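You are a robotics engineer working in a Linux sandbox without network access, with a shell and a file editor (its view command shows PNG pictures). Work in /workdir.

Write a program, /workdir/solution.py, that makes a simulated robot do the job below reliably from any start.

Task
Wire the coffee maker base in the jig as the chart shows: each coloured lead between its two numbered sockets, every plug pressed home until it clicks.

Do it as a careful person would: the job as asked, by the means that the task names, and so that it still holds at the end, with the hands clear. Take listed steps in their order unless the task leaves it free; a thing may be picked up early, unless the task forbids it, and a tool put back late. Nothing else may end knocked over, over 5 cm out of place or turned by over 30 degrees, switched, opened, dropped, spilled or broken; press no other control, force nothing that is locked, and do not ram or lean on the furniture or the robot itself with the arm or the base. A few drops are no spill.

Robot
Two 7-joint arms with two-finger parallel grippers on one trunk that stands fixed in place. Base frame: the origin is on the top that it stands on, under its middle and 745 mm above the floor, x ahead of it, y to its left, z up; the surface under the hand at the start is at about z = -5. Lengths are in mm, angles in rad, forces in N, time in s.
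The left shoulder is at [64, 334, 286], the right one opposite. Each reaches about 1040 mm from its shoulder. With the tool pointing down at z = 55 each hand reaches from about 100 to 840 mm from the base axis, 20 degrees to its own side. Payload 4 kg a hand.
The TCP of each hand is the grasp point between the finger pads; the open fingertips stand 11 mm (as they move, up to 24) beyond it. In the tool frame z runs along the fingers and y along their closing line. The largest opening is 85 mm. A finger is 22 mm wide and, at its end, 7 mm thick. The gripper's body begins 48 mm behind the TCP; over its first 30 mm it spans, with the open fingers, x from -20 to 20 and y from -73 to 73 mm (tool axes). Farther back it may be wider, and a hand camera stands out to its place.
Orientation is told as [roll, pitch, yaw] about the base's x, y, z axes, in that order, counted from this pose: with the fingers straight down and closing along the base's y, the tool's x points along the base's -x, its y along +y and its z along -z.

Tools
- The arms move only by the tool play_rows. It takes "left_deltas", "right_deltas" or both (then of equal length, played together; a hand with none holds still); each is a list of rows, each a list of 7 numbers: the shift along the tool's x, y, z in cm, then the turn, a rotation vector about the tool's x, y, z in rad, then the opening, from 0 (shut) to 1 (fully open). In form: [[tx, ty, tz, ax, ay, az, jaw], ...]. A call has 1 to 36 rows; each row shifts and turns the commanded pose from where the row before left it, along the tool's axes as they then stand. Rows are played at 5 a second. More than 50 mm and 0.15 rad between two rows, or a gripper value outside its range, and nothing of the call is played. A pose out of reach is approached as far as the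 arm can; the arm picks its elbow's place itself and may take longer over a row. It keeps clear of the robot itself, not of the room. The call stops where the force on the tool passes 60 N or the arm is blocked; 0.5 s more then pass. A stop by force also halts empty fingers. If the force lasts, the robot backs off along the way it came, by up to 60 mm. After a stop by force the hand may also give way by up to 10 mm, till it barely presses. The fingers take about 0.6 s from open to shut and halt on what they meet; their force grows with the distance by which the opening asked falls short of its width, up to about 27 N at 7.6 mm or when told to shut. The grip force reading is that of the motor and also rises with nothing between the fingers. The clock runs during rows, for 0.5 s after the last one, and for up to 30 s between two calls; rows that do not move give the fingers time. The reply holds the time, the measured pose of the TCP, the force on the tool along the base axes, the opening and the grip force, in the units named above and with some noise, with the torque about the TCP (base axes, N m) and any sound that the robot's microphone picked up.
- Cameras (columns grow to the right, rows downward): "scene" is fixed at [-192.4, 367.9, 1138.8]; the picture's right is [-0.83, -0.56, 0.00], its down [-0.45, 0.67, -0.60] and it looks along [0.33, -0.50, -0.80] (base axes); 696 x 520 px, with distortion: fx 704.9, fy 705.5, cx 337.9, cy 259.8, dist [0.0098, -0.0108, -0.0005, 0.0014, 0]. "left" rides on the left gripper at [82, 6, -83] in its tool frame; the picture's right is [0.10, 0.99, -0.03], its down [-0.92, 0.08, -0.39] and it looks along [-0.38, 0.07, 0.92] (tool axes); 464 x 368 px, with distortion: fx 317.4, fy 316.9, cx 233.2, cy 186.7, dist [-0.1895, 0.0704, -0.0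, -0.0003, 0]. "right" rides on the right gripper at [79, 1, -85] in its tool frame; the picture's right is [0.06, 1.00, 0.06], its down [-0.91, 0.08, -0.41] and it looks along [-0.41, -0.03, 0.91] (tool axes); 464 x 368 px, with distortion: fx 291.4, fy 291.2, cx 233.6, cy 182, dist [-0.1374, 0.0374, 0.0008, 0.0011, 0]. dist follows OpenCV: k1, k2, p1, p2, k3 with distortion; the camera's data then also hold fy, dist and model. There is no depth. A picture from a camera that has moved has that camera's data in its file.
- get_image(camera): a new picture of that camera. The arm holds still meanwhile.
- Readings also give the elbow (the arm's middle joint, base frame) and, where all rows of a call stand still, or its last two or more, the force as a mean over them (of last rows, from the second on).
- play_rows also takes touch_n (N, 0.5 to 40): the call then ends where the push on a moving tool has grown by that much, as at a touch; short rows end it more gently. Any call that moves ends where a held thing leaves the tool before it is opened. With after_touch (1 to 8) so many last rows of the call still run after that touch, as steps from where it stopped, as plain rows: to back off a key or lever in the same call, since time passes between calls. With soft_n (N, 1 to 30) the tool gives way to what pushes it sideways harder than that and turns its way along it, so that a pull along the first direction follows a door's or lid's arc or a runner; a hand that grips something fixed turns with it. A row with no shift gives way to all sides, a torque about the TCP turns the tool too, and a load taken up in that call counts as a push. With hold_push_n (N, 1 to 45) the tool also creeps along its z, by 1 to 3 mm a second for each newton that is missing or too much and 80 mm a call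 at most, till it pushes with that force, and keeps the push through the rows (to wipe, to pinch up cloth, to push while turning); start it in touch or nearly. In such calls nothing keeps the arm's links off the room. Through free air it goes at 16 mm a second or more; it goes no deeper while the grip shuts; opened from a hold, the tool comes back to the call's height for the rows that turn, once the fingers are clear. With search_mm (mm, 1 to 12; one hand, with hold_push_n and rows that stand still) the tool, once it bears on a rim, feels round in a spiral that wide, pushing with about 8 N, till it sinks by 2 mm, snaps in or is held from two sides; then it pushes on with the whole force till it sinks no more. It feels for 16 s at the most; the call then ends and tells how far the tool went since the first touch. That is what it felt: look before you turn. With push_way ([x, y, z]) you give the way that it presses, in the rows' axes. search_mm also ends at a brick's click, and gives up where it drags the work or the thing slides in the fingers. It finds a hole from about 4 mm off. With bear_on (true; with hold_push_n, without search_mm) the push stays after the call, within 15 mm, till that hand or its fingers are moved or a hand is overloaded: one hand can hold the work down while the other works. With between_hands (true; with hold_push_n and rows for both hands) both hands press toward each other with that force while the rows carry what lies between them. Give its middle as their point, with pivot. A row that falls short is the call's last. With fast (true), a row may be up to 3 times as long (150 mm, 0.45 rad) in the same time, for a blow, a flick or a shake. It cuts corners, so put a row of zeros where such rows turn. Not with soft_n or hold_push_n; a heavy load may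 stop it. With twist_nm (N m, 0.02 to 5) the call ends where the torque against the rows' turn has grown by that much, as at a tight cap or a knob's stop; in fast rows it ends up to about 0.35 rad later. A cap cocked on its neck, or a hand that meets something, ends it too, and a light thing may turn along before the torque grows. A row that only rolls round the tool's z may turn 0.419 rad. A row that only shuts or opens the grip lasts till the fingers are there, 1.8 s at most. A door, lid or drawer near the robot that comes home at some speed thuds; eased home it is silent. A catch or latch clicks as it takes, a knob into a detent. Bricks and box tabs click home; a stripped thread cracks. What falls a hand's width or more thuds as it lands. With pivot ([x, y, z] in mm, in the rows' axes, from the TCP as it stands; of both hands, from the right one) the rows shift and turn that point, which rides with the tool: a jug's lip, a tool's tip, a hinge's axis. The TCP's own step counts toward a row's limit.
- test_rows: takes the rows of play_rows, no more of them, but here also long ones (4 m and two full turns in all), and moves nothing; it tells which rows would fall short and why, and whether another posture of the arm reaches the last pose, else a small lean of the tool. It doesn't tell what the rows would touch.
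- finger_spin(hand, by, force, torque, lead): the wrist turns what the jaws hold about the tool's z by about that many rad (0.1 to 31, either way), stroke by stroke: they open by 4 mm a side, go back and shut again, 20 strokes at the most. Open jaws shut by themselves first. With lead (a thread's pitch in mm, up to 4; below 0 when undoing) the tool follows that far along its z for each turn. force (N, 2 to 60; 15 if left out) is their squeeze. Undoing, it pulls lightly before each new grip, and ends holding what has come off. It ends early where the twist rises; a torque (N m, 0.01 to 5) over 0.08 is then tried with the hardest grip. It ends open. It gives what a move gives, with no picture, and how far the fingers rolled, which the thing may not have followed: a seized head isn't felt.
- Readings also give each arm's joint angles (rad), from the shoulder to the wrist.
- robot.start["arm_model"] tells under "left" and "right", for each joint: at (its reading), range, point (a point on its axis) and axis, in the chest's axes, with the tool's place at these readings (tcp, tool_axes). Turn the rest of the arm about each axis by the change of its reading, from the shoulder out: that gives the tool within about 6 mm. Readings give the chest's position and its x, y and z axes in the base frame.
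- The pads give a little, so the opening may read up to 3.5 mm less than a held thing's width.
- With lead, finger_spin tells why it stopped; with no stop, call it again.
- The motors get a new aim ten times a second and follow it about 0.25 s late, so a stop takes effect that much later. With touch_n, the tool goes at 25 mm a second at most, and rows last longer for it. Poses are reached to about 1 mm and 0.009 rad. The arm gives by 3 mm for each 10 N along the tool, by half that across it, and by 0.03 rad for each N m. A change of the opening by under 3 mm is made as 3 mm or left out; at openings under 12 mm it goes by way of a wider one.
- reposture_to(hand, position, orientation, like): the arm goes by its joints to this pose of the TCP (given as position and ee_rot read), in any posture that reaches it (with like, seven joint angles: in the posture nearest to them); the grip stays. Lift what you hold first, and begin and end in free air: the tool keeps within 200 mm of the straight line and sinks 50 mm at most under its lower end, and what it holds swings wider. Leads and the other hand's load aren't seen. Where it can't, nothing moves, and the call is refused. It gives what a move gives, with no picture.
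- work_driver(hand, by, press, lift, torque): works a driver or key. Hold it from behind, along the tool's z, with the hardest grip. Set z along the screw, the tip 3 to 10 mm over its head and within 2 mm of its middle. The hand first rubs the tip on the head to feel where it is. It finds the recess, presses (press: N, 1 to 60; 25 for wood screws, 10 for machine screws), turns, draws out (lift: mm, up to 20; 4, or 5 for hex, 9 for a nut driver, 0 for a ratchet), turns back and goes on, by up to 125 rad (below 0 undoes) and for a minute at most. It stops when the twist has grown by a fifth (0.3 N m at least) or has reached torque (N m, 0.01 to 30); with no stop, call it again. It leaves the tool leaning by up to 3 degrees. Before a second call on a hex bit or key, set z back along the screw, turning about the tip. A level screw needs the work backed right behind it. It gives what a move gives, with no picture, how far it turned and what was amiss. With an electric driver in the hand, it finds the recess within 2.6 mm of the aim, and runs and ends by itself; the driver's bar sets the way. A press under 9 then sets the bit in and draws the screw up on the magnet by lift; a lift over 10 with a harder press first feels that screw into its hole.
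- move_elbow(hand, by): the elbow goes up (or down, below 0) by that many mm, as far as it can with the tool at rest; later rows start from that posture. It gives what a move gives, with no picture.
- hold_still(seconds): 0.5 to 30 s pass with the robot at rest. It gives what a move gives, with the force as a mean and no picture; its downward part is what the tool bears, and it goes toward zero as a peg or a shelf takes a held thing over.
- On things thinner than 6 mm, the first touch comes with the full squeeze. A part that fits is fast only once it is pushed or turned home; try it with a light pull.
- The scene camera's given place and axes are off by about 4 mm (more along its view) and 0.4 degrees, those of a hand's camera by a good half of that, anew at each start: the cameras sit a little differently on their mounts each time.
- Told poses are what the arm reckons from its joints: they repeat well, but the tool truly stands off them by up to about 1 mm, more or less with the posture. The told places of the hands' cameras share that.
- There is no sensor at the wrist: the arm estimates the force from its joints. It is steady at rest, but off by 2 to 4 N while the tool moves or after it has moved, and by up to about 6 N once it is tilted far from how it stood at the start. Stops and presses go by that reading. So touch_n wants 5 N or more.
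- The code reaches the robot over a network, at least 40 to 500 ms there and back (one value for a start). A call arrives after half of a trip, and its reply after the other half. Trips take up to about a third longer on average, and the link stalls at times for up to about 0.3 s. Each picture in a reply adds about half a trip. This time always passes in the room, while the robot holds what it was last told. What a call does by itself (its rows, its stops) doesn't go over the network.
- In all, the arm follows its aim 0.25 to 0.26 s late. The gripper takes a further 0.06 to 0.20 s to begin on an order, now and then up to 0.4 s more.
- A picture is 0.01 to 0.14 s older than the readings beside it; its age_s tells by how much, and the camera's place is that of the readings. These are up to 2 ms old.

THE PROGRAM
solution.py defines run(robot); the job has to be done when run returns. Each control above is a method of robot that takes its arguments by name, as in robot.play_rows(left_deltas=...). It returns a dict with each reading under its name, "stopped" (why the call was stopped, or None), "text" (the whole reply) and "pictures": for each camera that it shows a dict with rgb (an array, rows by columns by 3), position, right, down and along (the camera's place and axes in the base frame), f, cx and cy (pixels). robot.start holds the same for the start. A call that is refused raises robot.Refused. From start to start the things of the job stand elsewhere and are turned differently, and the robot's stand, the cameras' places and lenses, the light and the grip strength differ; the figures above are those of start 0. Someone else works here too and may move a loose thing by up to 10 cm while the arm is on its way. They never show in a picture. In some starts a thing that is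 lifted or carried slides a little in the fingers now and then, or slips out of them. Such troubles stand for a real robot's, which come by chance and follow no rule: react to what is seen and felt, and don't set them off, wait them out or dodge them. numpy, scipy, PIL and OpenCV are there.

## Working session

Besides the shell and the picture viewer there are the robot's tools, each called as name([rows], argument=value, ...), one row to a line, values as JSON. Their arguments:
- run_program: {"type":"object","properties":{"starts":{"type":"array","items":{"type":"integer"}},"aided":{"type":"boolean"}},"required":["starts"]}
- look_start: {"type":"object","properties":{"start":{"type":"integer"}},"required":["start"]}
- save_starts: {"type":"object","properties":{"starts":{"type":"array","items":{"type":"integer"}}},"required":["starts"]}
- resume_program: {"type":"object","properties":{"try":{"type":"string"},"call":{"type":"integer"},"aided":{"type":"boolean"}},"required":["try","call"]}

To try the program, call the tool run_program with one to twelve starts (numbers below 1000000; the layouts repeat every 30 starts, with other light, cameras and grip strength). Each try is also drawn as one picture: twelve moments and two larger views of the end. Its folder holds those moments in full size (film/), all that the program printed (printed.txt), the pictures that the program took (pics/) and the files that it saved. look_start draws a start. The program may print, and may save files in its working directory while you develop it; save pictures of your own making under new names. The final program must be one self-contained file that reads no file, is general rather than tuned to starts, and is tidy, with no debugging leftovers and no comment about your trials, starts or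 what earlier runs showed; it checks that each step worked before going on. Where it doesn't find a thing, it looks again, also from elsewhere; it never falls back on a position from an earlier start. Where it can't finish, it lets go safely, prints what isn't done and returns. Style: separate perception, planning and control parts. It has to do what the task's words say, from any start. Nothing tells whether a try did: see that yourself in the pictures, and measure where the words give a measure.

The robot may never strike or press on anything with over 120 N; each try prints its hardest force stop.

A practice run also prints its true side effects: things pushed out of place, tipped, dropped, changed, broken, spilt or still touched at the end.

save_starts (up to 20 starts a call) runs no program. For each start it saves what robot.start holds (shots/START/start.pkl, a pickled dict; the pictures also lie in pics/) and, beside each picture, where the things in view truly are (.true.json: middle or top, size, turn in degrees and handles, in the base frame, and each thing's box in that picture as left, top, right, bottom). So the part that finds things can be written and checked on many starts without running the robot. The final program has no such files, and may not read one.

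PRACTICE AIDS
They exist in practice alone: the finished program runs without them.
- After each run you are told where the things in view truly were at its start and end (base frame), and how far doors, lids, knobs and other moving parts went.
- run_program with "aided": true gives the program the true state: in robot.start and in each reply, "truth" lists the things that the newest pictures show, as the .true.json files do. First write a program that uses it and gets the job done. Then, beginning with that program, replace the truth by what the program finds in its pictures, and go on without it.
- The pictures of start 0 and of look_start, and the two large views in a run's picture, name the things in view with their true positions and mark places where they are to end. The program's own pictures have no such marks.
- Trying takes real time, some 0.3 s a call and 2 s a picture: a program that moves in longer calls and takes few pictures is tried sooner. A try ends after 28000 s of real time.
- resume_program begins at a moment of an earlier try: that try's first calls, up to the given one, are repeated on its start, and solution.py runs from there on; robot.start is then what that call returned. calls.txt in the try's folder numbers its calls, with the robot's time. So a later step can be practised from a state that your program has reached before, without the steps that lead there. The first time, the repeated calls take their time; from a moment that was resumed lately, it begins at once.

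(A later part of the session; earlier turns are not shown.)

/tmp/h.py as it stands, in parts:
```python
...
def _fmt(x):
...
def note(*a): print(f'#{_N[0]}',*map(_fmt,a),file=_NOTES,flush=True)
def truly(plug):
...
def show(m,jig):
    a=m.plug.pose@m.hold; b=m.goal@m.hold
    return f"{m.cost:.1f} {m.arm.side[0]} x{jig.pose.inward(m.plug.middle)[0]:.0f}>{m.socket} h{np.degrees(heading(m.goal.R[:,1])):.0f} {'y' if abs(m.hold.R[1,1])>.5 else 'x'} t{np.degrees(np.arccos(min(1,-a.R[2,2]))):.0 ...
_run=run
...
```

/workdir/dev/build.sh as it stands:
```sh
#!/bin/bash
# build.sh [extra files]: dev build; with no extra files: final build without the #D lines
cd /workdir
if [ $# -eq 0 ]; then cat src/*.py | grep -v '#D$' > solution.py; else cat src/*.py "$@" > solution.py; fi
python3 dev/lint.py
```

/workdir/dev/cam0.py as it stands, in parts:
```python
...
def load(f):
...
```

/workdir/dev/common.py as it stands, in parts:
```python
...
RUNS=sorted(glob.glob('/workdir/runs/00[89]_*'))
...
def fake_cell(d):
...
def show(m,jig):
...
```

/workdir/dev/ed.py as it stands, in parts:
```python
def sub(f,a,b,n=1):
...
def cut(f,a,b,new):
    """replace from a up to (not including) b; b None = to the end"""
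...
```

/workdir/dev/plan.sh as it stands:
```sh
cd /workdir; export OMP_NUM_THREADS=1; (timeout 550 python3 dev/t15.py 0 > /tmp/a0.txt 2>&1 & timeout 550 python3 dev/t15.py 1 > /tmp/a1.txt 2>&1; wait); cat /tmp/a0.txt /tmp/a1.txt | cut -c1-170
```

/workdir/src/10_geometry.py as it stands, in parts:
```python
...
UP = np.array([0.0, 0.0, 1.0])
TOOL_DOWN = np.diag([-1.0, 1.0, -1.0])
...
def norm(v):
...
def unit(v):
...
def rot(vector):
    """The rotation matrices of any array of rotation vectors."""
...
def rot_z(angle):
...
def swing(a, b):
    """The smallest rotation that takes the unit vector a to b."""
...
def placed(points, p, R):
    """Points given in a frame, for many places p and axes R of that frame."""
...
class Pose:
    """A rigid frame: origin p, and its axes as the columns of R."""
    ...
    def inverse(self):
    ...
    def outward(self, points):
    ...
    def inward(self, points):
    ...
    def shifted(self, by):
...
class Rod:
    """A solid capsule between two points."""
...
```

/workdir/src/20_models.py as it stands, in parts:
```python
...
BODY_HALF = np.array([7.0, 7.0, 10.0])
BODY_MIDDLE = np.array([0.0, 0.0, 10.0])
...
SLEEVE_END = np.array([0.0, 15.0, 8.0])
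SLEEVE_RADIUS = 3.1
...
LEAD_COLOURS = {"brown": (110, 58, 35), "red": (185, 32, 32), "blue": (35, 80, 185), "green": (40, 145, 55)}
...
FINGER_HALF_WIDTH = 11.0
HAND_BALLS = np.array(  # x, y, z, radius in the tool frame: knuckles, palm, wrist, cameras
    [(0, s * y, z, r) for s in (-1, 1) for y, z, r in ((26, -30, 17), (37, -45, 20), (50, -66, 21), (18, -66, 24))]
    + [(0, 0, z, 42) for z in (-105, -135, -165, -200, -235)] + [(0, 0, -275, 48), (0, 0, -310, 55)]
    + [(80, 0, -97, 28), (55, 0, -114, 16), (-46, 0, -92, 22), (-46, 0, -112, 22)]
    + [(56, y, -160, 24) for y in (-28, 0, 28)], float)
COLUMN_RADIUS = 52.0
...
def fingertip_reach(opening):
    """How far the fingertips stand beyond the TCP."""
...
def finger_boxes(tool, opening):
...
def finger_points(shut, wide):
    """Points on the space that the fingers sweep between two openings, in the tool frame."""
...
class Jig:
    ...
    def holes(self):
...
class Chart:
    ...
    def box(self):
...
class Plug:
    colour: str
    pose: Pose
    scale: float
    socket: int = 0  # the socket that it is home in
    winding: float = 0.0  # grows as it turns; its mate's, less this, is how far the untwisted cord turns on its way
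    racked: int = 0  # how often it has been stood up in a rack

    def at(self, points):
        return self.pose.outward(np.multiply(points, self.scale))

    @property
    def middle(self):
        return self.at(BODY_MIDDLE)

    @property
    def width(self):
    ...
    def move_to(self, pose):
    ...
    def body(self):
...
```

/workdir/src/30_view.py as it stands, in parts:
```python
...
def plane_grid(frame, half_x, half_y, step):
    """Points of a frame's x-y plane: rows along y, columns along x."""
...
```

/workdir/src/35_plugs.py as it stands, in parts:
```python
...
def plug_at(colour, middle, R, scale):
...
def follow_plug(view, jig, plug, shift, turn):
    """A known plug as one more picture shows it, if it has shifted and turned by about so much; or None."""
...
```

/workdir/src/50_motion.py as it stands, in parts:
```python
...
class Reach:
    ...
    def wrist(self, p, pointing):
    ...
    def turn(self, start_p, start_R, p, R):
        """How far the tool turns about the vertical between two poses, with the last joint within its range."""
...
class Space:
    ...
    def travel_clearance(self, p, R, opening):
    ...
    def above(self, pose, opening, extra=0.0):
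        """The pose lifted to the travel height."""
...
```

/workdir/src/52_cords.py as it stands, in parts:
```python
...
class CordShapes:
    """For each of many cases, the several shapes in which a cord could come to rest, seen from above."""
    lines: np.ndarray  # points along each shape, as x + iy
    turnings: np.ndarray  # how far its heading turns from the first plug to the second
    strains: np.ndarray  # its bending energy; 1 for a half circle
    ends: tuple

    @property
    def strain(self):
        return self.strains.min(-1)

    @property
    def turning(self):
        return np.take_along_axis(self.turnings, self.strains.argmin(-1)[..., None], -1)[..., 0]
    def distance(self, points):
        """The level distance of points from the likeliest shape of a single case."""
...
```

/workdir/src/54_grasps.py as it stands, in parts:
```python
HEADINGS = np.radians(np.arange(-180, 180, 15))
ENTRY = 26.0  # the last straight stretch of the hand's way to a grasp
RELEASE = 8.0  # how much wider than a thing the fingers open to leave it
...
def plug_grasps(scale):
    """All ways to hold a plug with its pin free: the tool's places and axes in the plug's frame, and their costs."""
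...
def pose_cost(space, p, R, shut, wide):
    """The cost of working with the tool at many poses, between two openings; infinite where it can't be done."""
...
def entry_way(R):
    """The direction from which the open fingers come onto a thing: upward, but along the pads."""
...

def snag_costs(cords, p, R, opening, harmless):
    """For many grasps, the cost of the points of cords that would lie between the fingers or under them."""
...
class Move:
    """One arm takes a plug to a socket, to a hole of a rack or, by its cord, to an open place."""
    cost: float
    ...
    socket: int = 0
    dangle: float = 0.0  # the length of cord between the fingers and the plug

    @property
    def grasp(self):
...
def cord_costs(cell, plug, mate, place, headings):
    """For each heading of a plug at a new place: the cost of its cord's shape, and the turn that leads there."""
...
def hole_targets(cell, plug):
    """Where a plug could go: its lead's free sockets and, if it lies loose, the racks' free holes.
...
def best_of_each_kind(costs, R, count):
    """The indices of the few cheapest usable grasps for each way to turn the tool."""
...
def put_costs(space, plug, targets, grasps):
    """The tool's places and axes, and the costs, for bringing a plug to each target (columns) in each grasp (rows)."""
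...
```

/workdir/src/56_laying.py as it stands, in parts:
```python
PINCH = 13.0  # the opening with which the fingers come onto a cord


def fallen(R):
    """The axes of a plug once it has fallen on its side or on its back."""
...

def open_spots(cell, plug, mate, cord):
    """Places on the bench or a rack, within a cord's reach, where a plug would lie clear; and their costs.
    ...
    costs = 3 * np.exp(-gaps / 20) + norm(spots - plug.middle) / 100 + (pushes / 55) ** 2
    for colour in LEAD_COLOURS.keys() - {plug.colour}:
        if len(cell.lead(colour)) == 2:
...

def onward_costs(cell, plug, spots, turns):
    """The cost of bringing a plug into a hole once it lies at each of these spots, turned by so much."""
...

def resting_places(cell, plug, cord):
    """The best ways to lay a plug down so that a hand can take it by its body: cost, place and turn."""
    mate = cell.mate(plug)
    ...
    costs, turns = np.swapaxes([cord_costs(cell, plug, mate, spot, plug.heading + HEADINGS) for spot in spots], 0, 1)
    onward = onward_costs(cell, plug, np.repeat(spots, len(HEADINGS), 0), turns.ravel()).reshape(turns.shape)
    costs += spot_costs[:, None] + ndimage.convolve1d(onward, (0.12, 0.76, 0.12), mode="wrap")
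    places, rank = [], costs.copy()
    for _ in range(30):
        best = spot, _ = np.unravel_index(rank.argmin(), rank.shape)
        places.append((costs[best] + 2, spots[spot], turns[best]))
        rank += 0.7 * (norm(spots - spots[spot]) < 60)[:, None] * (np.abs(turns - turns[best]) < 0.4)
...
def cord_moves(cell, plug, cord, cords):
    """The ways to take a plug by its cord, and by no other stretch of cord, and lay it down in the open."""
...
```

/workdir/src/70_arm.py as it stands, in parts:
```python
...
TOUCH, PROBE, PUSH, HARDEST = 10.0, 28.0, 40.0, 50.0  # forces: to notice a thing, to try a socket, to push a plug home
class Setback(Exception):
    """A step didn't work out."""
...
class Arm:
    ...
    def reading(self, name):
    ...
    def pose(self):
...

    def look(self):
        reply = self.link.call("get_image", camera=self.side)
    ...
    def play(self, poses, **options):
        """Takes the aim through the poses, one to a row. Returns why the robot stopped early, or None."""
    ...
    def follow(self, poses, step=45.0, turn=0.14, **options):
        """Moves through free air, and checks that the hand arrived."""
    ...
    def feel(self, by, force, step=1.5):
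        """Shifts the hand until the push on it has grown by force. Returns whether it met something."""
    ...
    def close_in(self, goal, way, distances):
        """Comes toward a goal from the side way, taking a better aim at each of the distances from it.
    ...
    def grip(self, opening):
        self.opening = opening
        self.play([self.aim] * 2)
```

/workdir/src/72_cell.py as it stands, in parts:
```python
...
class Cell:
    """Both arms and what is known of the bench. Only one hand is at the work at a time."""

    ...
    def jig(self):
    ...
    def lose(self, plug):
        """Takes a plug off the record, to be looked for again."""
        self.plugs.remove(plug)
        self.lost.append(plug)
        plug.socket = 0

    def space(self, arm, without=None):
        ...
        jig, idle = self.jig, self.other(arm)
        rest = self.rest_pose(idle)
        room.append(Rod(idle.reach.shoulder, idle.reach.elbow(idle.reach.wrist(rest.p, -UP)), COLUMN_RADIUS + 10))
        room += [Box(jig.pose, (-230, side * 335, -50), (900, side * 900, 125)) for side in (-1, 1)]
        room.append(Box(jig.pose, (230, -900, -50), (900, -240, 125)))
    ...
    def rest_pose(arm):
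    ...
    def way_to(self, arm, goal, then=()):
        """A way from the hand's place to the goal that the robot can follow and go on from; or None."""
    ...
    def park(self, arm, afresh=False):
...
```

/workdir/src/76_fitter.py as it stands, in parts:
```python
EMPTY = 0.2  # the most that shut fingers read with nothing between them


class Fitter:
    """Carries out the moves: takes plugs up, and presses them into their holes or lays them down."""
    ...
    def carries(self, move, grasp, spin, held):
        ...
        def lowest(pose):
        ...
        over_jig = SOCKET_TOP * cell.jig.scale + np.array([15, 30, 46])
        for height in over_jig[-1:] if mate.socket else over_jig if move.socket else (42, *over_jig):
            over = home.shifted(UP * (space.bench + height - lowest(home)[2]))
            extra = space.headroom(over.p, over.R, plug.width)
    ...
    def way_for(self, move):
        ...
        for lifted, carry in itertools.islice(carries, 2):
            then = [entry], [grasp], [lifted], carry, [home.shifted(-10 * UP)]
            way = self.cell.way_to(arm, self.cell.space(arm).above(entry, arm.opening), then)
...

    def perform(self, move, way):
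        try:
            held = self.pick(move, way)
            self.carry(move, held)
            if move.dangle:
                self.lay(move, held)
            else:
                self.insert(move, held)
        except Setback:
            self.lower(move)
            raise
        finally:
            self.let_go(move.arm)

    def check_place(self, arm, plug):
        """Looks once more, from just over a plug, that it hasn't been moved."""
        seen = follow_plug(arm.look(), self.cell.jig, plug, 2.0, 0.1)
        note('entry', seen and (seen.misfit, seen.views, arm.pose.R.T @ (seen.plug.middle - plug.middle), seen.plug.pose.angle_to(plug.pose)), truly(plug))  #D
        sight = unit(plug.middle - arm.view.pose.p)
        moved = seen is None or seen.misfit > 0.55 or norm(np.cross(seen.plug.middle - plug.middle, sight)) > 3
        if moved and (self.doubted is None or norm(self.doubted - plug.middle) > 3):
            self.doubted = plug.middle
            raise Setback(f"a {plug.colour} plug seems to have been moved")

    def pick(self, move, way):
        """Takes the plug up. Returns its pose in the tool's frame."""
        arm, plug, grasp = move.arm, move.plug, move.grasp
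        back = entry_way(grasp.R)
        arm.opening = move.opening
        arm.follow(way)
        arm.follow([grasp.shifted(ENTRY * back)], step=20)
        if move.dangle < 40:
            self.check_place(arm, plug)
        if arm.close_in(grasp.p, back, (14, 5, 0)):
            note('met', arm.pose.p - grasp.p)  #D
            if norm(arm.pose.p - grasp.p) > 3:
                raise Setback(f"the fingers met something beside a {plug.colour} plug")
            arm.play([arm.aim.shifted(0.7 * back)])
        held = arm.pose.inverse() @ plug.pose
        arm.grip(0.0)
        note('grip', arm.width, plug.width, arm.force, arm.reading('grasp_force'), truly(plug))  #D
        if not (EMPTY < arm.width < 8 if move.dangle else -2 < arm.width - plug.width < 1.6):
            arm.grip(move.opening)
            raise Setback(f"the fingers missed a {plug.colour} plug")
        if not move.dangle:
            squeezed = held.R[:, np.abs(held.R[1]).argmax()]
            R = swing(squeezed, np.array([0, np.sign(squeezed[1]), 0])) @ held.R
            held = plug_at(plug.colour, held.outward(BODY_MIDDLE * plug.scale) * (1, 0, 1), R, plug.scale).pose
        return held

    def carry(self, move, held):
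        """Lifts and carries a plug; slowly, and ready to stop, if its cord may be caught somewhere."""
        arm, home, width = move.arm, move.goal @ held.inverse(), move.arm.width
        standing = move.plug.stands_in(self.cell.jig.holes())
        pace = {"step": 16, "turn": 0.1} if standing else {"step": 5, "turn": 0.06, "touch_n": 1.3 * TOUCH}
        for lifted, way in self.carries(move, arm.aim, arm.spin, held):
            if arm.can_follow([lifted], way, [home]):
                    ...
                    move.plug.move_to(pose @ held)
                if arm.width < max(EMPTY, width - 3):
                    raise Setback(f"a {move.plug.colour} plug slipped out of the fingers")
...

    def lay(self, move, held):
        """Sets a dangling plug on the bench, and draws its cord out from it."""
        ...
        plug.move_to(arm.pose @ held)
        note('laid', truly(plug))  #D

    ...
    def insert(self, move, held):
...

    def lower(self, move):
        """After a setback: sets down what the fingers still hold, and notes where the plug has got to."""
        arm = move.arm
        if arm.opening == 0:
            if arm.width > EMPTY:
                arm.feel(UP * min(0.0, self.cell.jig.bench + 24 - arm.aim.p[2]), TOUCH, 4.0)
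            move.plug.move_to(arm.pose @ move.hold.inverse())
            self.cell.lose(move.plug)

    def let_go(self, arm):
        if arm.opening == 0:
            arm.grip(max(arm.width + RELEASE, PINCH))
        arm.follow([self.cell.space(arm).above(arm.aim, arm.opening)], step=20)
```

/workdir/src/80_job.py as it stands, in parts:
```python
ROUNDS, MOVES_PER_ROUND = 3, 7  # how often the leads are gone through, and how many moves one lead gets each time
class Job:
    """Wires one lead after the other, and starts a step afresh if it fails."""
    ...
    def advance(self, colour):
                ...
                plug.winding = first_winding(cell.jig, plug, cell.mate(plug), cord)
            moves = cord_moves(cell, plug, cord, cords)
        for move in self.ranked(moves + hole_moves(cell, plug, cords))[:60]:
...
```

```bash
cd /workdir && cp -r src /tmp/src_before_handover && cat dev/ed.py dev/t15.py && cat > src/55_handover.py <<'EOF'
PINCH = 13.0  # the opening with which the fingers come onto a sleeve or a cord
STANDOFF = 80.0  # how far one hand keeps straight behind its grasp when it comes to the other one, or leaves it


@functools.lru_cache
def sleeve_grasps(scale):
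    """All ways to pinch a plug's sleeve: the tool's places and axes in the plug's frame, and their costs."""
    root, end = SLEEVE_END * (1, BODY_HALF[1] / SLEEVE_END[1], 1) * scale, SLEEVE_END * scale
    face = np.array([(x, BODY_HALF[1], z) for x in range(-7, 8) for z in range(21)]) * scale
    tip, grasps = fingertip_reach(2 * SLEEVE_RADIUS), []
    for roll, pitch, flip, depth in itertools.product(HEADINGS, np.radians(range(-30, 21, 10)), (-1, 1), (1, 2.5, 4)):
        R = rot((0, roll, 0)) @ rot((-pitch, 0, 0)) @ rot_z(-flip * np.pi / 2) @ TOOL_DOWN
        tool = Pose((root + 2 * end) / 3 + R[:, 2] * (depth - tip), R)
        beside = tool.inward(face)
        edge = np.max(flip * beside[beside[:, 2] < tip + 1, 0]) + 1.2
        held = flip * tool.inward(end)[0] - edge
        if held > 2.5:
            grasps.append((tool.outward((flip * (edge + FINGER_HALF_WIDTH), 0, 0)), R, 1.5 / depth + 20 / held ** 2))
    return tuple(map(np.array, zip(*grasps)))


def crowding(first, second, opening):
    """The cost of the nearness of two hands at one plug: the first on its sleeve, the second round its body."""
    balls = [tool.outward(HAND_BALLS[:, :3]) for tool in (first, second)]
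    hands = np.min(norm(balls[0][:, None] - balls[1]) - HAND_BALLS[:, 3:] - HAND_BALLS[:, 3])
    points = second.outward(finger_points(2 * BODY_HALF[0], opening))
    fingers = min(box.distance(points).min() for box in finger_boxes(first, PINCH))
    return 3 * np.exp(-hands / 12) + 8 * np.exp(-fingers / 2) if hands > 5 and fingers > 2.5 else np.inf


def offers(cell, plug):
    """Poses in which to hold out a fallen plug, half stood up: places and axes, costs, and the turns on the way.

    Low ones are better while its mate stands in a rack, since a raised cord levers the mate out.
    """
    mate, side = cell.mate(plug), np.sign(plug.pose.R[2, 0])
    spots = plane_grid(cell.jig.pose, 135, 225, 45).reshape(-1, 3)
    apart = norm(spots - mate.middle)
    spot_costs = norm(spots - plug.middle) / 100 + (apart / 170) ** 4 + (50 / apart) ** 4
    leans = [rot((pitch, 0, 0)) @ rot((0, -side * roll, 0)) for pitch in (-0.35, 0, 0.35) for roll in (0.6, 0.8, 1.0)]
    axes = (rot_z(HEADINGS - np.pi / 2)[:, None] @ np.array(leans)).reshape(-1, 3, 3)
    found = []
    for i in np.argsort(spot_costs)[:14]:
        costs, turns = np.repeat(cord_costs(cell, plug, mate, spots[i], HEADINGS), len(leans), 1)
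        for height, lever in ((55, 0), (90, 0 if mate.socket else 2)):
            found.append((spots[i] + height * UP - axes @ BODY_MIDDLE, axes, spot_costs[i] + costs / 2 + lever, turns))
    return tuple(map(np.concatenate, zip(*found)))


def hovering_cost(space, p, R, opening):
    """The cost of holding the tool in free air at many poses; infinite where it can't be done."""
    cost, slack = np.full(len(p), np.inf), space.reach.slack(p, R)
    chosen = np.flatnonzero((slack > 10) & (R[:, 2, 2] < -0.4))
    gap = space.travel_clearance(p[chosen], R[chosen], opening)
    cost[chosen] = np.where(gap > 8, 3 * np.exp(-np.abs(gap) / 12), np.inf) + 3 * np.exp(-slack[chosen] / 25)
    return cost


def takeovers(cell, plug, arm, held_out, targets):
    """For some grasps from the back of a plug: the grasp, and for each offer the cost and the best target."""
    hold_p, hold_R, weakness = plug_grasps(plug.scale)
    p, R, _, turns = held_out
    space = cell.space(arm, plug)
    overlap = placed(finger_points(plug.width, plug.width), hold_p, hold_R)[..., 1].max(-1) - BODY_HALF[1]
    suitable = (hold_R[:, 1, 0] < -0.75) & (overlap < -1.5)
    grasps = best_of_each_kind(np.where(suitable, weakness, np.inf), hold_R, 1)
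    for grasp, end_p, end_R, put in zip(grasps, *put_costs(space, plug, targets, grasps)):
        tool_p, tool_R = p + R @ hold_p[grasp], R @ hold_R[grasp]
        turned = turns[:, None] + space.reach.turn(tool_p[:, None], tool_R[:, None], end_p, end_R)
        put = np.where(np.abs(turned - targets[-1]) < np.pi, put + 0.05 * (targets[-1] - turns[:, None]) ** 2, np.inf)
        cost = hovering_cost(space, tool_p, tool_R, 2 * plug.width) + weakness[grasp] + put.min(1)
        yield Pose(hold_p[grasp], hold_R[grasp]), cost, put.argmin(1)


def handover_moves(cell, plug, cords):
    """The ways to lift a fallen plug by its sleeve, for the other hand to take it by its body to a hole."""
    targets = holes, goal_R, sockets, _, whole_turns = hole_targets(cell, plug)
    held_out = offer_p, offer_R, offer_costs, turns = offers(cell, plug)
    hold_p, hold_R, weakness = sleeve_grasps(plug.scale)
    p, R = plug.pose.outward(hold_p), plug.pose.R @ hold_R
    weakness = weakness + snag_costs(cords, p, R, PINCH)
    moves = []
    for giver, taker in itertools.permutations(cell.arms):
        space = cell.space(giver, plug)
        pick_cost = weakness + pose_cost(space, p, R, 2 * SLEEVE_RADIUS, PINCH)
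        pinches = best_of_each_kind(pick_cost, R, 1)[:10]
        takes = list(takeovers(cell, plug, taker, held_out, targets)) if len(pinches) else []
        for i in pinches:
            pinch, tool_p, tool_R = Pose(hold_p[i], hold_R[i]), offer_p + offer_R @ hold_p[i], offer_R @ hold_R[i]
            give_cost = pick_cost[i] + offer_costs + hovering_cost(space, tool_p, tool_R, PINCH)
            give_cost[np.abs(space.reach.turn(p[i], R[i], tool_p, tool_R) - turns) > np.pi] = np.inf
            for hold, take_cost, best_target in takes:
                costs = give_cost + take_cost + crowding(pinch, hold, 2 * plug.width)
                wrists = (giver.reach.wrist(tool_p, tool_R[..., 2])
                          - taker.reach.wrist(offer_p + offer_R @ hold.p, offer_R @ hold.R[:, 2]))
                uncrossed = unit(wrists) @ unit(giver.reach.shoulder - taker.reach.shoulder)
                costs += np.where(uncrossed > 0.2, 1 - uncrossed, np.inf)
                best = costs.argmin()
                if np.isfinite(costs[best]):
                    target = best_target[best]
                    onward = Move(0.0, taker, plug, hold, 2 * plug.width, Pose(holes[target], goal_R[target]),
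                                  whole_turns[target] - turns[best], int(sockets[target]))
                    moves.append(Move(costs[best], giver, plug, pinch, PINCH, Pose(offer_p[best], offer_R[best]),
                                      turns[best], onward=onward))
    return moves


EOF
python - <<'EOF'
import sys; sys.path.insert(0,'dev')
from ed import *
sub('56','''PINCH = 13.0  # the opening with which the fingers come onto a cord


''','')
sub('54','''    dangle: float = 0.0  # the length of cord between the fingers and the plug
''','''    dangle: float = 0.0  # the length of cord between the fingers and the plug
    onward: "Move" = None  # what the other hand does with the plug once it is held out at the goal
''')
sub('54','''"""One arm takes a plug to a socket, to a hole of a rack or, by its cord, to an open place."""''','''"""One arm takes a plug: by its body to a hole, by its sleeve to the other hand, or by its cord into the open."""''')
sub('54','def snag_costs(cords, p, R, opening, harmless):','def snag_costs(cords, p, R, opening, harmless=np.False_):')
EOF
```

```text
def sub(f,a,b,n=1):
    import glob
    if '/' not in f: f=glob.glob(f'/workdir/src/{f}*')[0]
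    s=open(f).read(); assert a in s,(f,a); open(f,'w').write(s.replace(a,b,n))
def cut(f,a,b,new):
    """replace from a up to (not including) b; b None = to the end"""
    import glob
    if '/' not in f: f=glob.glob(f'/workdir/src/{f}*')[0]
    s=open(f).read(); i=s.index(a); j=s.index(b,i+1) if b else len(s); open(f,'w').write(s[:i]+new+s[j:])
exec(open('/workdir/dev/common.py').read())
import os
for d in RUNS[int(sys.argv[1])::2]:
    cell=fake_cell(d); jig=cell.jig; n=int(d.split('start')[1])
    L=[p for p in cell.plugs if p.tilt>1]
    if not L: continue
    f=f'/tmp/wired{n}.pkl'
    if not os.path.exists(f):
        for c in cell.chart.wiring:
            if c!=L[0].colour:
                for _ in range(2):
                    m=min([m for p in cell.lead(c) if not p.socket for m in hole_moves(cell,p)],key=lambda m:m.cost); m.plug.pose=m.goal; m.plug.socket=m.socket; m.plug.winding+=m.turn or 0
        pickle.dump(cell.plugs,open(f,'wb'))
    cell.plugs=pickle.load(open(f,'rb'))
    for p in [p for p in cell.plugs if p.tilt>1]:
        t=time.time(); M=hole_moves(cell,p); print(n,p.colour,jig.pose.inward(p.middle).round(),'h%.0f'%np.degrees(p.heading),'el%.0f top%.0f s%.2f'%(np.degrees(np.arcsin(p.pose.R[2,1])),np.degrees(heading(p.pose.R[:,2])),p.scale),p.middle.round(),'direct:',M and show(M[0],jig),'%.1fs'%(time.time()-t))
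        f=f'/tmp/cd{n}_{cell.plugs.index(p)}.pkl'
        if not os.path.exists(f):
            V,_=load_run(d); g=[v for v in V if isinstance(v.tag,dict) and norm(np.subtract(v.tag['centre'],p.middle))<12]
            pickle.dump(trace_cord(g,jig,p,130),open(f,'wb'))
        cord=pickle.load(open(f,'rb')); t=time.time(); M=cord_moves(cell,p,cord,cord.copy())
        if M:
            m=M[0]; q=plug_at(p.colour,np.r_[m.goal.outward(BODY_MIDDLE*p.scale)[:2],jig.bench+p.width/2+16*jig.scale*(abs(abs(jig.pose.inward(m.goal.outward(BODY_MIDDLE*p.scale))[1])-173)<.5)],fallen(m.goal.R),p.scale); txt=show(m,jig); o=p.pose,p.winding; p.winding+=m.turn; p.pose=m.goal; p.move_to(q.pose); N=hole_moves(cell,p); N=N and show(N[0],jig); p.pose,p.winding=o
            print('    cord',len(cord),txt,'s%.0f'%m.dangle,jig.pose.inward(q.middle).round(),'then',N,'%.1fs'%(time.time()-t))
        else: print('    NO CORD MOVE')
```

```bash
cd /workdir && cat > dev/t15.py <<'EOF'
exec(open('/workdir/dev/common.py').read())
import os
for d in RUNS[int(sys.argv[1])::2]:
    cell=fake_cell(d); jig=cell.jig; n=int(d.split('start')[1])
    if not os.path.exists(f'/tmp/wired{n}.pkl'): continue
    cell.plugs=pickle.load(open(f'/tmp/wired{n}.pkl','rb'))
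    for p in [p for p in cell.plugs if p.tilt>1]:
      for lift in (0,12):
        p.pose.p[2]+=lift
        t=time.time(); M=sorted(handover_moves(cell,p,np.zeros((0,3))),key=lambda m:m.cost)
        print(n,lift,p.colour,jig.pose.inward(p.middle).round(),'h%.0f'%np.degrees(p.heading),len(M),*([show(M[0],jig),jig.pose.inward(M[0].goal.p).round(),'then',show(M[0].onward,jig),(M[0].onward.hold.p).round(1)] if M else []),'%.1fs'%(time.time()-t))
        if M: break
EOF
bash dev/plan.sh
```

```text
30 0 brown [-14. 147.  16.] h140 2 18.1 r x-14>0 h-180 x t22/48 turn40 [ 45. 127.  85.] then 0.0 l x-14>0 h120 x t92/20 turn-60 [ -0.  -14.8  30.6] 2.4s
36 0 red [  -9. -145.   11.] h-103 0 0.6s
36 12 red [  -9. -145.   23.] h-103 86 10.7 r x-9>0 h-120 x t14/54 turn-17 [   3. -186.   47.] then 0.0 l x-9>5 h-105 x t83/0 turn15 [-0.  -7.  28.7] 3.2s
38 0 red [ -80. -145.    8.] h25 0 0.6s
38 12 red [ -80. -145.   20.] h25 37 11.3 r x-80>0 h-165 x t21/38 turn-190 [ -91. -186.   47.] then 0.0 l x-80>4 h-135 x t88/0 turn30 [-0.  -7.  28.5] 2.1s
40 0 red [ -18. -145.    8.] h-33 0 0.6s
40 12 red [ -18. -145.   20.] h-33 55 9.9 r x-18>0 h-135 x t7/41 turn-102 [  48. -187.   48.] then 0.0 l x-18>5 h-105 x t92/0 turn30 [-0.  -7.  28.4] 3.4s
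42 0 brown [-17. 142.   9.] h119 4 17.4 l x-17>0 h60 x t34/34 turn-59 [ 38. 140.  85.] then 0.0 r x-17>0 h105 x t97/20 turn45 [ -0.  -14.8  30.4] 1.6s
35 0 green [  74. -140.    9.] h-51 0 2.3s
35 12 green [  74. -140.   21.] h-51 62 11.7 l x74>0 h15 x t6/44 turn66 [  91. -127.   48.] then 0.0 r x74>0 h30 x t93/0 turn15 [-0.  -7.  28.5] 3.4s
37 0 green [  62. -148.    8.] h42 1 19.6 r x62>0 h-105 x t17/31 turn-147 [  97. -228.   48.] then 0.0 l x62>0 h-75 x t88/30 turn30 [ -0.  -16.3  30.7] 1.5s
39 0 red [ -50. -116.   18.] h-116 17 11.2 r x-50>0 h-150 x t29/64 turn-34 [-42. -98.  85.] then 0.0 l x-50>4 h-135 x t91/0 turn15 [-0.  -7.  28.4] 2.7s
47 0 blue [ 75. 143.   9.] h154 0 0.6s
47 12 blue [ 75. 143.  21.] h154 81 9.6 l x75>0 h45 x t5/31 turn-109 [131. 143.  50.] then 0.0 r x75>0 h90 x t91/0 turn45 [-0.  -7.  28.6] 4.6s
49 0 red [ -25. -150.    9.] h103 14 15.6 r x-25>0 h-135 x t26/56 turn122 [   4. -184.   47.] then 0.0 l x-25>0 h-105 x t97/20 turn30 [ -0.  -14.8  30.5] 2.5s
```

```bash
cd /workdir && python - <<'EOF'
import sys; sys.path.insert(0,'dev')
from ed import *
cut('55','    overlap = placed(','    for grasp, end_p','''    fronts = placed(finger_points(plug.width, plug.width), hold_p, hold_R)[..., 1].max(-1)
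    grasps = np.unique(np.concatenate([
        best_of_each_kind(np.where((hold_R[:, 1, 0] < -0.75) & (fronts < front), weakness, np.inf), hold_R, 1)
        for front in (5.5, 2.5, 0)]))
''')
EOF
cat > dev/t31.py <<'EOF'
exec(open('/workdir/dev/common.py').read())
hp,hR,w=plug_grasps(1.0); fr=placed(finger_points(14,14),hp,hR)[...,1].max(-1)
G=np.unique(np.concatenate([best_of_each_kind(np.where((hR[:,1,0]<-.75)&(fr<f),w,np.inf),hR,1) for f in (5.5,2.5,0)]))
print('tilt ',np.degrees(np.arcsin(hR[G,1,2])).round()); print('front',fr[G].round(1)); print('weak ',w[G].round(1))
sp,sR,sw=sleeve_grasps(1.0); print(len(sp))
for i in best_of_each_kind(sw,sR,1):
    z=sR[i][:,2]; roll=np.degrees(np.arctan2(-z[0],-z[2])); pitch=np.degrees(np.arcsin(z[1]))
    if 70<roll<110 and sR[i][1,0]>0: print(f'{roll:.0f} {pitch:.0f} w{sw[i]:.1f}',np.array([crowding(Pose(sp[i],sR[i]),Pose(hp[g],hR[g]),28) for g in G]).round(1))
EOF
python dev/t31.py | sort -n; bash dev/plan.sh | grep -v " 12 "
```

```text
front [5.4 5.3 2.2 3.8 0.9 4.4 1.4 4.  1. ]
tilt  [40. 30. 30. 20. 20. 10. 10.  0.  0.]
weak  [2.  1.9 2.4 1.6 2.3 1.  1.7 0.6 1.3]
75 -10 w0.9 [1.9 1.8 0.6 1.  0.5 1.5 0.9 inf 2.1]
75 -20 w1.1 [1.6 1.4 0.4 0.7 0.3 1.  0.5 1.9 1. ]
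75 0 w0.8 [2.3 2.3 0.8 1.6 1.  inf 2.1 inf inf]
75 10 w1.2 [inf 3.1 1.3 inf 2.1 inf inf inf inf]
75 20 w2.7 [inf inf inf inf inf inf inf inf inf]
90 -10 w0.9 [0.9 0.9 0.4 0.6 0.3 0.8 0.5 1.4 0.9]
90 -20 w1.1 [0.7 0.7 0.3 0.4 0.2 0.6 0.3 1.  0.6]
90 0 w0.8 [2.2 2.2 0.7 1.  0.5 1.5 0.9 2.5 1.6]
90 10 w1.0 [inf inf 1.9 2.6 1.5 inf 2.1 inf inf]
90 20 w1.7 [inf inf inf inf inf inf inf inf inf]
105 -10 w0.9 [1.1 1.  0.3 0.5 0.2 0.6 0.3 1.  0.5]
105 -20 w1.1 [0.6 0.5 0.2 0.3 0.1 0.3 0.2 0.8 0.4]
105 0 w0.8 [2.1 2.  0.5 1.1 0.4 1.5 0.5 1.5 0.7]
105 10 w1.1 [inf inf 1.2 2.5 0.9 inf 1.1 inf 1.3]
105 20 w2.2 [inf inf inf inf 2.  inf 2.5 inf 2.7]
666
30 0 brown [-14. 147.  16.] h140 11 16.4 r x-14>0 h-180 x t22/66 turn40 [ 43. 128.  83.] then 0.0 l x-14>0 h120 x t90/0 turn-60 [ -0.  -10.   28.8] 3.6s
36 0 red [  -9. -145.   11.] h-103 0 0.6s
38 0 red [ -80. -145.    8.] h25 0 0.5s
40 0 red [ -18. -145.    8.] h-33 0 0.6s
35 0 green [  74. -140.    9.] h-51 20 14.9 l x74>0 h0 x t29/66 turn51 [  92. -128.   83.] then 0.0 r x74>0 h30 x t93/0 turn30 [ -0.  -10.   28.5] 3.3s
37 0 green [  62. -148.    8.] h42 3 18.1 r x62>0 h-120 x t17/20 turn-162 [  97. -230.   50.] then 0.0 l x62>0 h-105 x t87/20 turn15 [ -0.  -18.4  30.9] 1.9s
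39 0 red [ -50. -116.   18.] h-116 55 11.2 r x-50>0 h-150 x t29/64 turn-34 [-42. -98.  85.] then 0.0 l x-50>4 h-135 x t91/0 turn15 [-0.  -7.  28.4] 3.6s
47 0 blue [ 75. 143.   9.] h154 0 0.6s
49 0 red [ -25. -150.    9.] h103 30 15.2 r x-25>0 h-135 x t26/56 turn122 [   4. -184.   47.] then 0.0 l x-25>0 h-105 x t97/20 turn30 [ -0.  -17.6  29.5] 3.2s
```

```bash
cd /workdir && python - <<'EOF'
import sys; sys.path.insert(0,'dev')
from ed import *
# the other hand as an obstacle
sub('70','''    @property
    def wound_up(self):''','''    @property
    def holding(self):
        return self.opening == 0

    @property
    def wound_up(self):''')
sub('70','''    def look(self):''','''    def solids(self):
        """Its hand and forearm, as they stand."""
        wrist = self.reach.wrist(self.aim.p, self.aim.R[:, 2])
        balls = zip(self.aim.outward(HAND_BALLS[:, :3]), HAND_BALLS[:, 3])
        return (finger_boxes(self.aim, self.width) + [Rod(centre, centre, radius) for centre, radius in balls]
                + [Rod(wrist, self.reach.elbow(wrist), COLUMN_RADIUS + 10)])

    def look(self):''')
sub('72','''        rest = self.rest_pose(idle)
        room.append(Rod(idle.reach.shoulder, idle.reach.elbow(idle.reach.wrist(rest.p, -UP)), COLUMN_RADIUS + 10))
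''','''        rest = idle.aim if idle.holding else self.rest_pose(idle)
        elbow = idle.reach.elbow(idle.reach.wrist(rest.p, rest.R[:, 2]))
        room += [Rod(idle.reach.shoulder, elbow, COLUMN_RADIUS + 10), *(idle.solids() if idle.holding else [])]
''')
sub('72','Only one hand is at the work at a time.','A hand that holds nothing makes way for the other one.')
sub('76','''EMPTY = 0.2  # the most that shut fingers read with nothing between them


''','')
sub('76','''        for height in over_jig[-1:] if mate.socket else over_jig if move.socket else (42, *over_jig):
            over = home.shifted(UP * (space.bench + height - lowest(home)[2]))''','''        for height in over_jig[-1:] if mate.socket else over_jig if move.socket else (42, *over_jig):
            over = home.shifted(UP * max(0.0, space.bench + height - lowest(home)[2]))''')
sub('76','''[home.shifted(-10 * UP)]''','''[home if move.onward else home.shifted(-10 * UP)]''')
cut('76','    def perform(self','    def check_place','''    def perform(self, move, way):
        moves = [move, move.onward] if move.onward else [move]
        try:
            held = self.pick(move, way)
            self.carry(move, held)
            if move.onward:
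                held = self.hand_over(move, held)
                self.carry(move.onward, held)
            if move.dangle:
                self.lay(move, held)
            else:
                self.insert(moves[-1], held)
        except Setback:
            for move in moves:
                if move.arm.holding:
                    self.lower(move)
            raise
        finally:
            for move in moves:
                if move.arm not in self.cell.parked:
                    self.let_go(move.arm)

''')
cut('76','    def pick(self','    def carry(self','''    def pick(self, move, way):
        """Takes hold of the plug where it stands or lies. Returns its pose in the tool's frame."""
        arm, back = move.arm, entry_way(move.grasp.R)
        arm.opening = move.opening
        arm.follow(way)
        arm.follow([move.grasp.shifted(ENTRY * back)], step=20)
        if move.dangle < 40:
            self.check_place(arm, move.plug)
        return self.grip(move, back)

    def grip(self, move, back):
        """Brings the fingers onto the plug from the side back, and shuts them. Returns its pose in the tool's frame."""
        arm, plug, grasp = move.arm, move.plug, move.grasp
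        if arm.close_in(grasp.p, back, (14, 5, 0)):
            note('met', arm.pose.p - grasp.p)  #D
            if norm(arm.pose.p - grasp.p) > 3:
                raise Setback(f"the fingers met something beside a {plug.colour} plug")
            arm.play([arm.aim.shifted(0.7 * back)])
        held = arm.pose.inverse() @ plug.pose
        arm.grip(0.0)
        note('grip', arm.width, plug.width, arm.force, arm.reading('grasp_force'), truly(plug))  #D
        width = 2 * SLEEVE_RADIUS * plug.scale if move.onward else plug.width
        if not (arm.width < 8 if move.dangle else -2 < arm.width - width < 1.6):
            arm.grip(move.opening)
            raise Setback(f"the fingers missed a {plug.colour} plug")
        if not (move.dangle or move.onward):
            squeezed = held.R[:, np.abs(held.R[1]).argmax()]
            R = swing(squeezed, np.array([0, np.sign(squeezed[1]), 0])) @ held.R
            held = plug_at(plug.colour, held.outward(BODY_MIDDLE * plug.scale) * (1, 0, 1), R, plug.scale).pose
        return held

''')
sub('76','if arm.width < max(EMPTY, width - 3):','if arm.width < width - 3:')
sub('76','''    def lay(self''','''    def hand_over(self, move, held):
        """The other hand takes the plug that is held out to it. Returns the plug's pose in that hand's frame."""
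        cell, plug, onward = self.cell, move.plug, move.onward
        giver, taker = move.arm, onward.arm
        giver.follow([move.goal @ held.inverse()], step=12)
        plug.move_to(giver.pose @ held)
        way = cell.way_to(taker, onward.grasp @ Pose(-STANDOFF * UP), [[onward.grasp]])
        if way is None:
            raise Setback(f"the {taker.side} hand can't get to the other one")
        leaving, taker.opening = taker, onward.opening
        cell.parked.discard(taker)
        try:
            taker.follow(way)
            for distance in (2 * ENTRY, ENTRY):
                taker.follow([onward.grasp @ Pose(-distance * UP)], step=15)
                seen = follow_plug(taker.look(), cell.jig, plug, (2.5, 2.0, 0.4), (0.04, 0.15, 0.2))
                note('offered', seen and (seen.misfit, seen.views, plug.pose.inward(seen.plug.pose.p), truly(seen.plug)), truly(plug))  #D
                if seen is None or seen.misfit > 0.55:
                    raise Setback(f"a {plug.colour} plug isn't held out as it should be")
                plug.move_to(seen.plug.pose)
            taker.follow([onward.grasp @ Pose(-ENTRY * UP)])
            held, leaving = self.grip(onward, -onward.grasp.R[:, 2]), giver
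        finally:
            leaving.release()
            leaving.follow([leaving.aim @ Pose(-STANDOFF * UP)], step=20)
            cell.park(leaving)
        return held

    def lay(self''')
cut('76','    def lower(self',None,'''    def lower(self, move):
        """After a setback: sets down what the fingers still hold, and notes where the plug has got to."""
        arm = move.arm
        arm.feel(UP * min(0.0, self.cell.jig.bench + 24 - arm.aim.p[2]), TOUCH, 4.0)
        move.plug.move_to(arm.pose @ move.hold.inverse())
        self.cell.lose(move.plug)

    def let_go(self, arm):
        arm.release()
        arm.follow([self.cell.space(arm).above(arm.aim, arm.opening)], step=20)


''')
sub('70','''        self.play([self.aim] * 2)
''','''        self.play([self.aim] * 2)

    def release(self):
        if self.holding:
            self.grip(max(self.width + RELEASE, PINCH))
''')
sub('72','''        self.plugs.remove(plug)
        self.lost.append(plug)
        plug.socket = 0''','''        if plug in self.plugs:
            self.plugs.remove(plug)
            self.lost.append(plug)
            plug.socket = 0''')
# simpler laying
cut('56','def fallen','def open_spots','')
cut('56','def onward_costs','def resting_places','')
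sub('56','''    onward = onward_costs(cell, plug, np.repeat(spots, len(HEADINGS), 0), turns.ravel()).reshape(turns.shape)
    costs += spot_costs[:, None] + ndimage.convolve1d(onward, (0.12, 0.76, 0.12), mode="wrap")
''','''    costs += spot_costs[:, None]
''')
sub('56','places.append((costs[best] + 2,','places.append((costs[best] + LAYING,')
sub('56','so that a hand can take it by its body:','so that a hand can get at it:')
sub('56','def open_spots','''LAYING = 14.0  # what it costs that a plug which is laid down has to be taken up again


def open_spots''')
sub('56','''    for colour in LEAD_COLOURS.keys()''','''    costs += sum(4 * np.exp(-norm(spots - spot) / 50) for spot in plug.laid)
    for colour in LEAD_COLOURS.keys()''')
sub('20','''    racked: int = 0  # how often it has been stood up in a rack
''','''    racked: int = 0  # how often it has been stood up in a rack
    laid: tuple = ()  # the places where it has been laid down
''')
sub('76','''        note('laid',''','''        plug.laid += (plug.middle,)
        note('laid',''')
sub('55','Move(costs[best], giver','Move(costs[best] / 2 + 1, giver')
sub('80','moves = cord_moves(cell, plug, cord, cords)','moves = handover_moves(cell, plug, cords) + cord_moves(cell, plug, cord, cords)')
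sub('dev/hooks.py','''if m.dangle else '')''','''if m.dangle else f" at{_fmt(jig.pose.inward(m.goal.p))} then {show(m.onward,jig)}" if m.onward else '')''')
EOF
cat > dev/e_lying.py <<'EOF'
_order=Job.order
def _ord(self):
    if not hasattr(self,'only'):
        self.only=_order(self)[-1]; self.cell.chart.wiring={self.only:self.cell.chart.wiring[self.only]}
    return [self.only]
Job.order=_ord; ROUNDS=1; MOVES_PER_ROUND=5
EOF
cat dev/hooks.py dev/e_lying.py > /tmp/h.py; dev/build.sh /tmp/h.py
```

```text
(no output)
```

run_program(starts=[0,5,9,12,19], aided=true)

```text
start 0: the program ran to its end; ended at 320 s after 169 calls; force stops 0; side effects: none; picture: runs/019_start0/film.png
truly, at the start (base frame, mm): brown lead middle [199.0, 24.0, 6.0]; brown plug middle [183.0, -43.0, 17.0], turned -149.0 degrees; brown plug middle [252.0, -59.0, 10.0], turned -57.0 degrees; blue lead middle [328.0, 53.0, 4.0]; blue plug middle [302.0, -28.0, 17.0], turned 178.0 degrees; blue plug middle [348.0, -29.0, 17.0], turned 178.0 degrees; red lead middle [206.0, -464.0, 4.0]; red plug middle [186.0, -382.0, 17.0], turned -2.0 degrees; red plug middle [233.0, -384.0, 17.0], turned -2.0 degrees; green lead middle [309.0, -468.0, 4.0]; green plug middle [289.0, -386.0, 17.0], turned -2.0 degrees; green plug middle [335.0, -387.0, 17.0], turned -2.0 degrees; wiring chart middle [532.0, -148.0, 133.0], turned -93.0 degrees; crate middle [606.0, -712.0, 32.0], turned -91.0 degrees; crate middle [277.0, -756.0, 32.0], turned -17.0 degrees
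truly, at the end (base frame, mm): brown lead middle [174.0, -101.0, 22.0]; brown plug middle [210.0, -186.0, 48.0], turned -120.0 degrees; brown plug middle [222.0, -118.0, 48.0], turned -149.0 degrees; blue lead middle [328.0, 53.0, 4.0]; blue plug middle [302.0, -28.0, 17.0], turned 178.0 degrees; blue plug middle [348.0, -29.0, 17.0], turned 178.0 degrees; red lead middle [206.0, -464.0, 4.0]; red plug middle [186.0, -382.0, 17.0], turned -2.0 degrees; red plug middle [233.0, -384.0, 17.0], turned -2.0 degrees; green lead middle [309.0, -468.0, 4.0]; green plug middle [289.0, -386.0, 17.0], turned -2.0 degrees; green plug middle [335.0, -387.0, 17.0], turned -2.0 degrees; crate middle [362.0, 331.0, 32.0], turned -1.0 degrees; crate middle [277.0, -756.0, 32.0], turned -17.0 degrees
All leads are wired.

start 5: the program ran to its end; ended at 322 s after 169 calls; force stops 0; side effects: none; picture: runs/019_start5/film.png
truly, at the start (base frame, mm): brown lead middle [218.0, 92.0, 7.0]; brown plug middle [197.0, 11.0, 18.0], turned -179.0 degrees; brown plug middle [240.0, 12.0, 18.0], turned -179.0 degrees; blue lead middle [313.0, 93.0, 7.0]; blue plug middle [293.0, 12.0, 18.0], turned -179.0 degrees; blue plug middle [336.0, 13.0, 18.0], turned -179.0 degrees; red lead middle [223.0, -427.0, 7.0]; red plug middle [200.0, -346.0, 18.0], turned 1.0 degrees; red plug middle [244.0, -346.0, 18.0], turned 1.0 degrees; green lead middle [347.0, -401.0, 11.0]; green plug middle [296.0, -346.0, 18.0], turned 1.0 degrees; green plug middle [349.0, -306.0, 7.0], turned 115.0 degrees; wiring chart middle [506.0, -108.0, 137.0], turned -93.0 degrees; crate middle [322.0, -699.0, 31.0], turned 23.0 degrees; crate middle [643.0, -627.0, 31.0], turned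 -88.0 degrees
truly, at the end (base frame, mm): brown lead middle [218.0, 92.0, 7.0]; brown plug middle [197.0, 11.0, 18.0], turned -179.0 degrees; brown plug middle [240.0, 12.0, 18.0], turned -179.0 degrees; blue lead middle [313.0, 93.0, 7.0]; blue plug middle [293.0, 12.0, 18.0], turned -179.0 degrees; blue plug middle [336.0, 13.0, 18.0], turned -179.0 degrees; red lead middle [223.0, -427.0, 7.0]; red plug middle [200.0, -346.0, 18.0], turned 1.0 degrees; red plug middle [244.0, -346.0, 18.0], turned 1.0 degrees; green lead middle [356.0, -153.0, 41.0]; green plug middle [312.0, -93.0, 47.0], turned 15.0 degrees; green plug middle [281.0, -170.0, 47.0], turned 120.0 degrees; crate middle [322.0, -699.0, 31.0], turned 23.0 degrees; crate middle [338.0, 374.0, 31.0], turned 2.0 degrees
All leads are wired.

start 9: the program ran to its end; ended at 335 s after 191 calls; force stops 0; side effects: none; picture: runs/019_start9/film.png
truly, at the start (base frame, mm): brown lead middle [238.0, 74.0, 1.0]; brown plug middle [211.0, -5.0, 13.0], turned 176.0 degrees; brown plug middle [253.0, -8.0, 13.0], turned 176.0 degrees; blue lead middle [331.0, 67.0, 1.0]; blue plug middle [305.0, -12.0, 13.0], turned 176.0 degrees; blue plug middle [348.0, -15.0, 13.0], turned 176.0 degrees; red lead middle [190.0, -405.0, 3.0]; red plug middle [210.0, -306.0, 11.0], turned 57.0 degrees; red plug middle [229.0, -365.0, 13.0], turned 1.0 degrees; green lead middle [296.0, -451.0, 1.0]; green plug middle [280.0, -369.0, 13.0], turned -4.0 degrees; green plug middle [322.0, -372.0, 13.0], turned -4.0 degrees; wiring chart middle [618.0, -220.0, 126.0], turned -84.0 degrees; crate middle [612.0, -658.0, 25.0], turned -98.0 degrees; crate middle [306.0, -773.0, 25.0],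 turned -2.0 degrees
truly, at the end (base frame, mm): brown lead middle [238.0, 74.0, 1.0]; brown plug middle [211.0, -5.0, 13.0], turned 176.0 degrees; brown plug middle [253.0, -8.0, 13.0], turned 176.0 degrees; blue lead middle [331.0, 67.0, 1.0]; blue plug middle [305.0, -12.0, 13.0], turned 176.0 degrees; blue plug middle [348.0, -15.0, 13.0], turned 176.0 degrees; red lead middle [178.0, -302.0, 27.0]; red plug middle [213.0, -211.0, 42.0], turned -45.0 degrees; red plug middle [232.0, -268.0, 41.0], turned -15.0 degrees; green lead middle [296.0, -451.0, 1.0]; green plug middle [280.0, -369.0, 13.0], turned -4.0 degrees; green plug middle [322.0, -372.0, 13.0], turned -4.0 degrees; crate middle [384.0, 333.0, 25.0], turned 0.0 degrees; crate middle [306.0, -773.0, 25.0], turned -2.0 degrees; crate middle [687.0, 311.0, 53.0], turned -92.0 degrees
All leads are wired.

start 12: the program ran to its end; ended at 306 s after 159 calls; force stops 0; side effects: none; picture: runs/019_start12/film.png
truly, at the start (base frame, mm): brown lead middle [193.0, 109.0, 3.0]; brown plug middle [164.0, 47.0, 13.0], turned -177.0 degrees; brown plug middle [215.0, 17.0, 2.0], turned -79.0 degrees; blue lead middle [283.0, 134.0, 0.0]; blue plug middle [265.0, 52.0, 13.0], turned -177.0 degrees; blue plug middle [311.0, 54.0, 13.0], turned -177.0 degrees; red lead middle [208.0, -390.0, 0.0]; red plug middle [182.0, -311.0, 13.0], turned 3.0 degrees; red plug middle [227.0, -308.0, 13.0], turned 3.0 degrees; green lead middle [309.0, -385.0, 0.0]; green plug middle [282.0, -306.0, 13.0], turned 3.0 degrees; green plug middle [328.0, -303.0, 13.0], turned 3.0 degrees; wiring chart middle [543.0, -198.0, 122.0], turned -87.0 degrees; crate middle [625.0, -599.0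, 27.0], turned -90.0 degrees; crate middle [282.0, -686.0, 27.0], turned 14.0 degrees
truly, at the end (base frame, mm): brown lead middle [145.0, -22.0, 35.0]; brown plug middle [190.0, -113.0, 43.0], turned -135.0 degrees; brown plug middle [196.0, -45.0, 43.0], turned -180.0 degrees; blue lead middle [283.0, 134.0, 0.0]; blue plug middle [265.0, 52.0, 13.0], turned -177.0 degrees; blue plug middle [311.0, 54.0, 13.0], turned -177.0 degrees; red lead middle [208.0, -390.0, 0.0]; red plug middle [182.0, -311.0, 13.0], turned 3.0 degrees; red plug middle [227.0, -308.0, 13.0], turned 3.0 degrees; green lead middle [309.0, -385.0, 0.0]; green plug middle [282.0, -306.0, 13.0], turned 3.0 degrees; green plug middle [328.0, -303.0, 13.0], turned 3.0 degrees; crate middle [282.0, -686.0, 27.0], turned 14.0 degrees
All leads are wired.

start 19: the program ran to its end; ended at 451 s after 239 calls; force stops 0; side effects: none; picture: runs/019_start19/film.png
truly, at the start (base frame, mm): brown lead middle [284.0, 89.0, 3.0]; brown plug middle [255.0, 10.0, 15.0], turned 175.0 degrees; brown plug middle [301.0, 6.0, 15.0], turned 176.0 degrees; blue lead middle [385.0, 81.0, 3.0]; blue plug middle [356.0, 2.0, 15.0], turned 175.0 degrees; blue plug middle [402.0, -2.0, 15.0], turned 176.0 degrees; red lead middle [272.0, -363.0, 11.0]; red plug middle [227.0, -347.0, 15.0], turned -5.0 degrees; red plug middle [273.0, -318.0, 3.0], turned -93.0 degrees; green lead middle [345.0, -438.0, 3.0]; green plug middle [328.0, -355.0, 15.0], turned -5.0 degrees; green plug middle [374.0, -359.0, 15.0], turned -4.0 degrees; crate middle [636.0, -691.0, 29.0], turned -94.0 degrees; wiring chart middle [596.0, -263.0, 116.0], turned -105.0 degrees; crate middle [310.0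, -710.0, 29.0], turned 10.0 degrees
truly, at the end (base frame, mm): brown lead middle [284.0, 89.0, 3.0]; brown plug middle [255.0, 10.0, 15.0], turned 175.0 degrees; brown plug middle [301.0, 6.0, 15.0], turned 176.0 degrees; blue lead middle [385.0, 81.0, 3.0]; blue plug middle [356.0, 2.0, 15.0], turned 175.0 degrees; blue plug middle [402.0, -2.0, 15.0], turned 176.0 degrees; red lead middle [236.0, -232.0, 36.0]; red plug middle [280.0, -258.0, 46.0], turned 47.0 degrees; red plug middle [255.0, -197.0, 46.0], turned -75.0 degrees; green lead middle [345.0, -438.0, 3.0]; green plug middle [328.0, -355.0, 15.0], turned -5.0 degrees; green plug middle [374.0, -359.0, 15.0], turned -4.0 degrees; crate middle [310.0, -710.0, 29.0], turned 10.0 degrees; crate middle [443.0, 392.0, 29.0], turned -4.0 degrees; crate middle [732.0, 319.0, 52.0], turned -101.0 degrees
All leads are wired.
```

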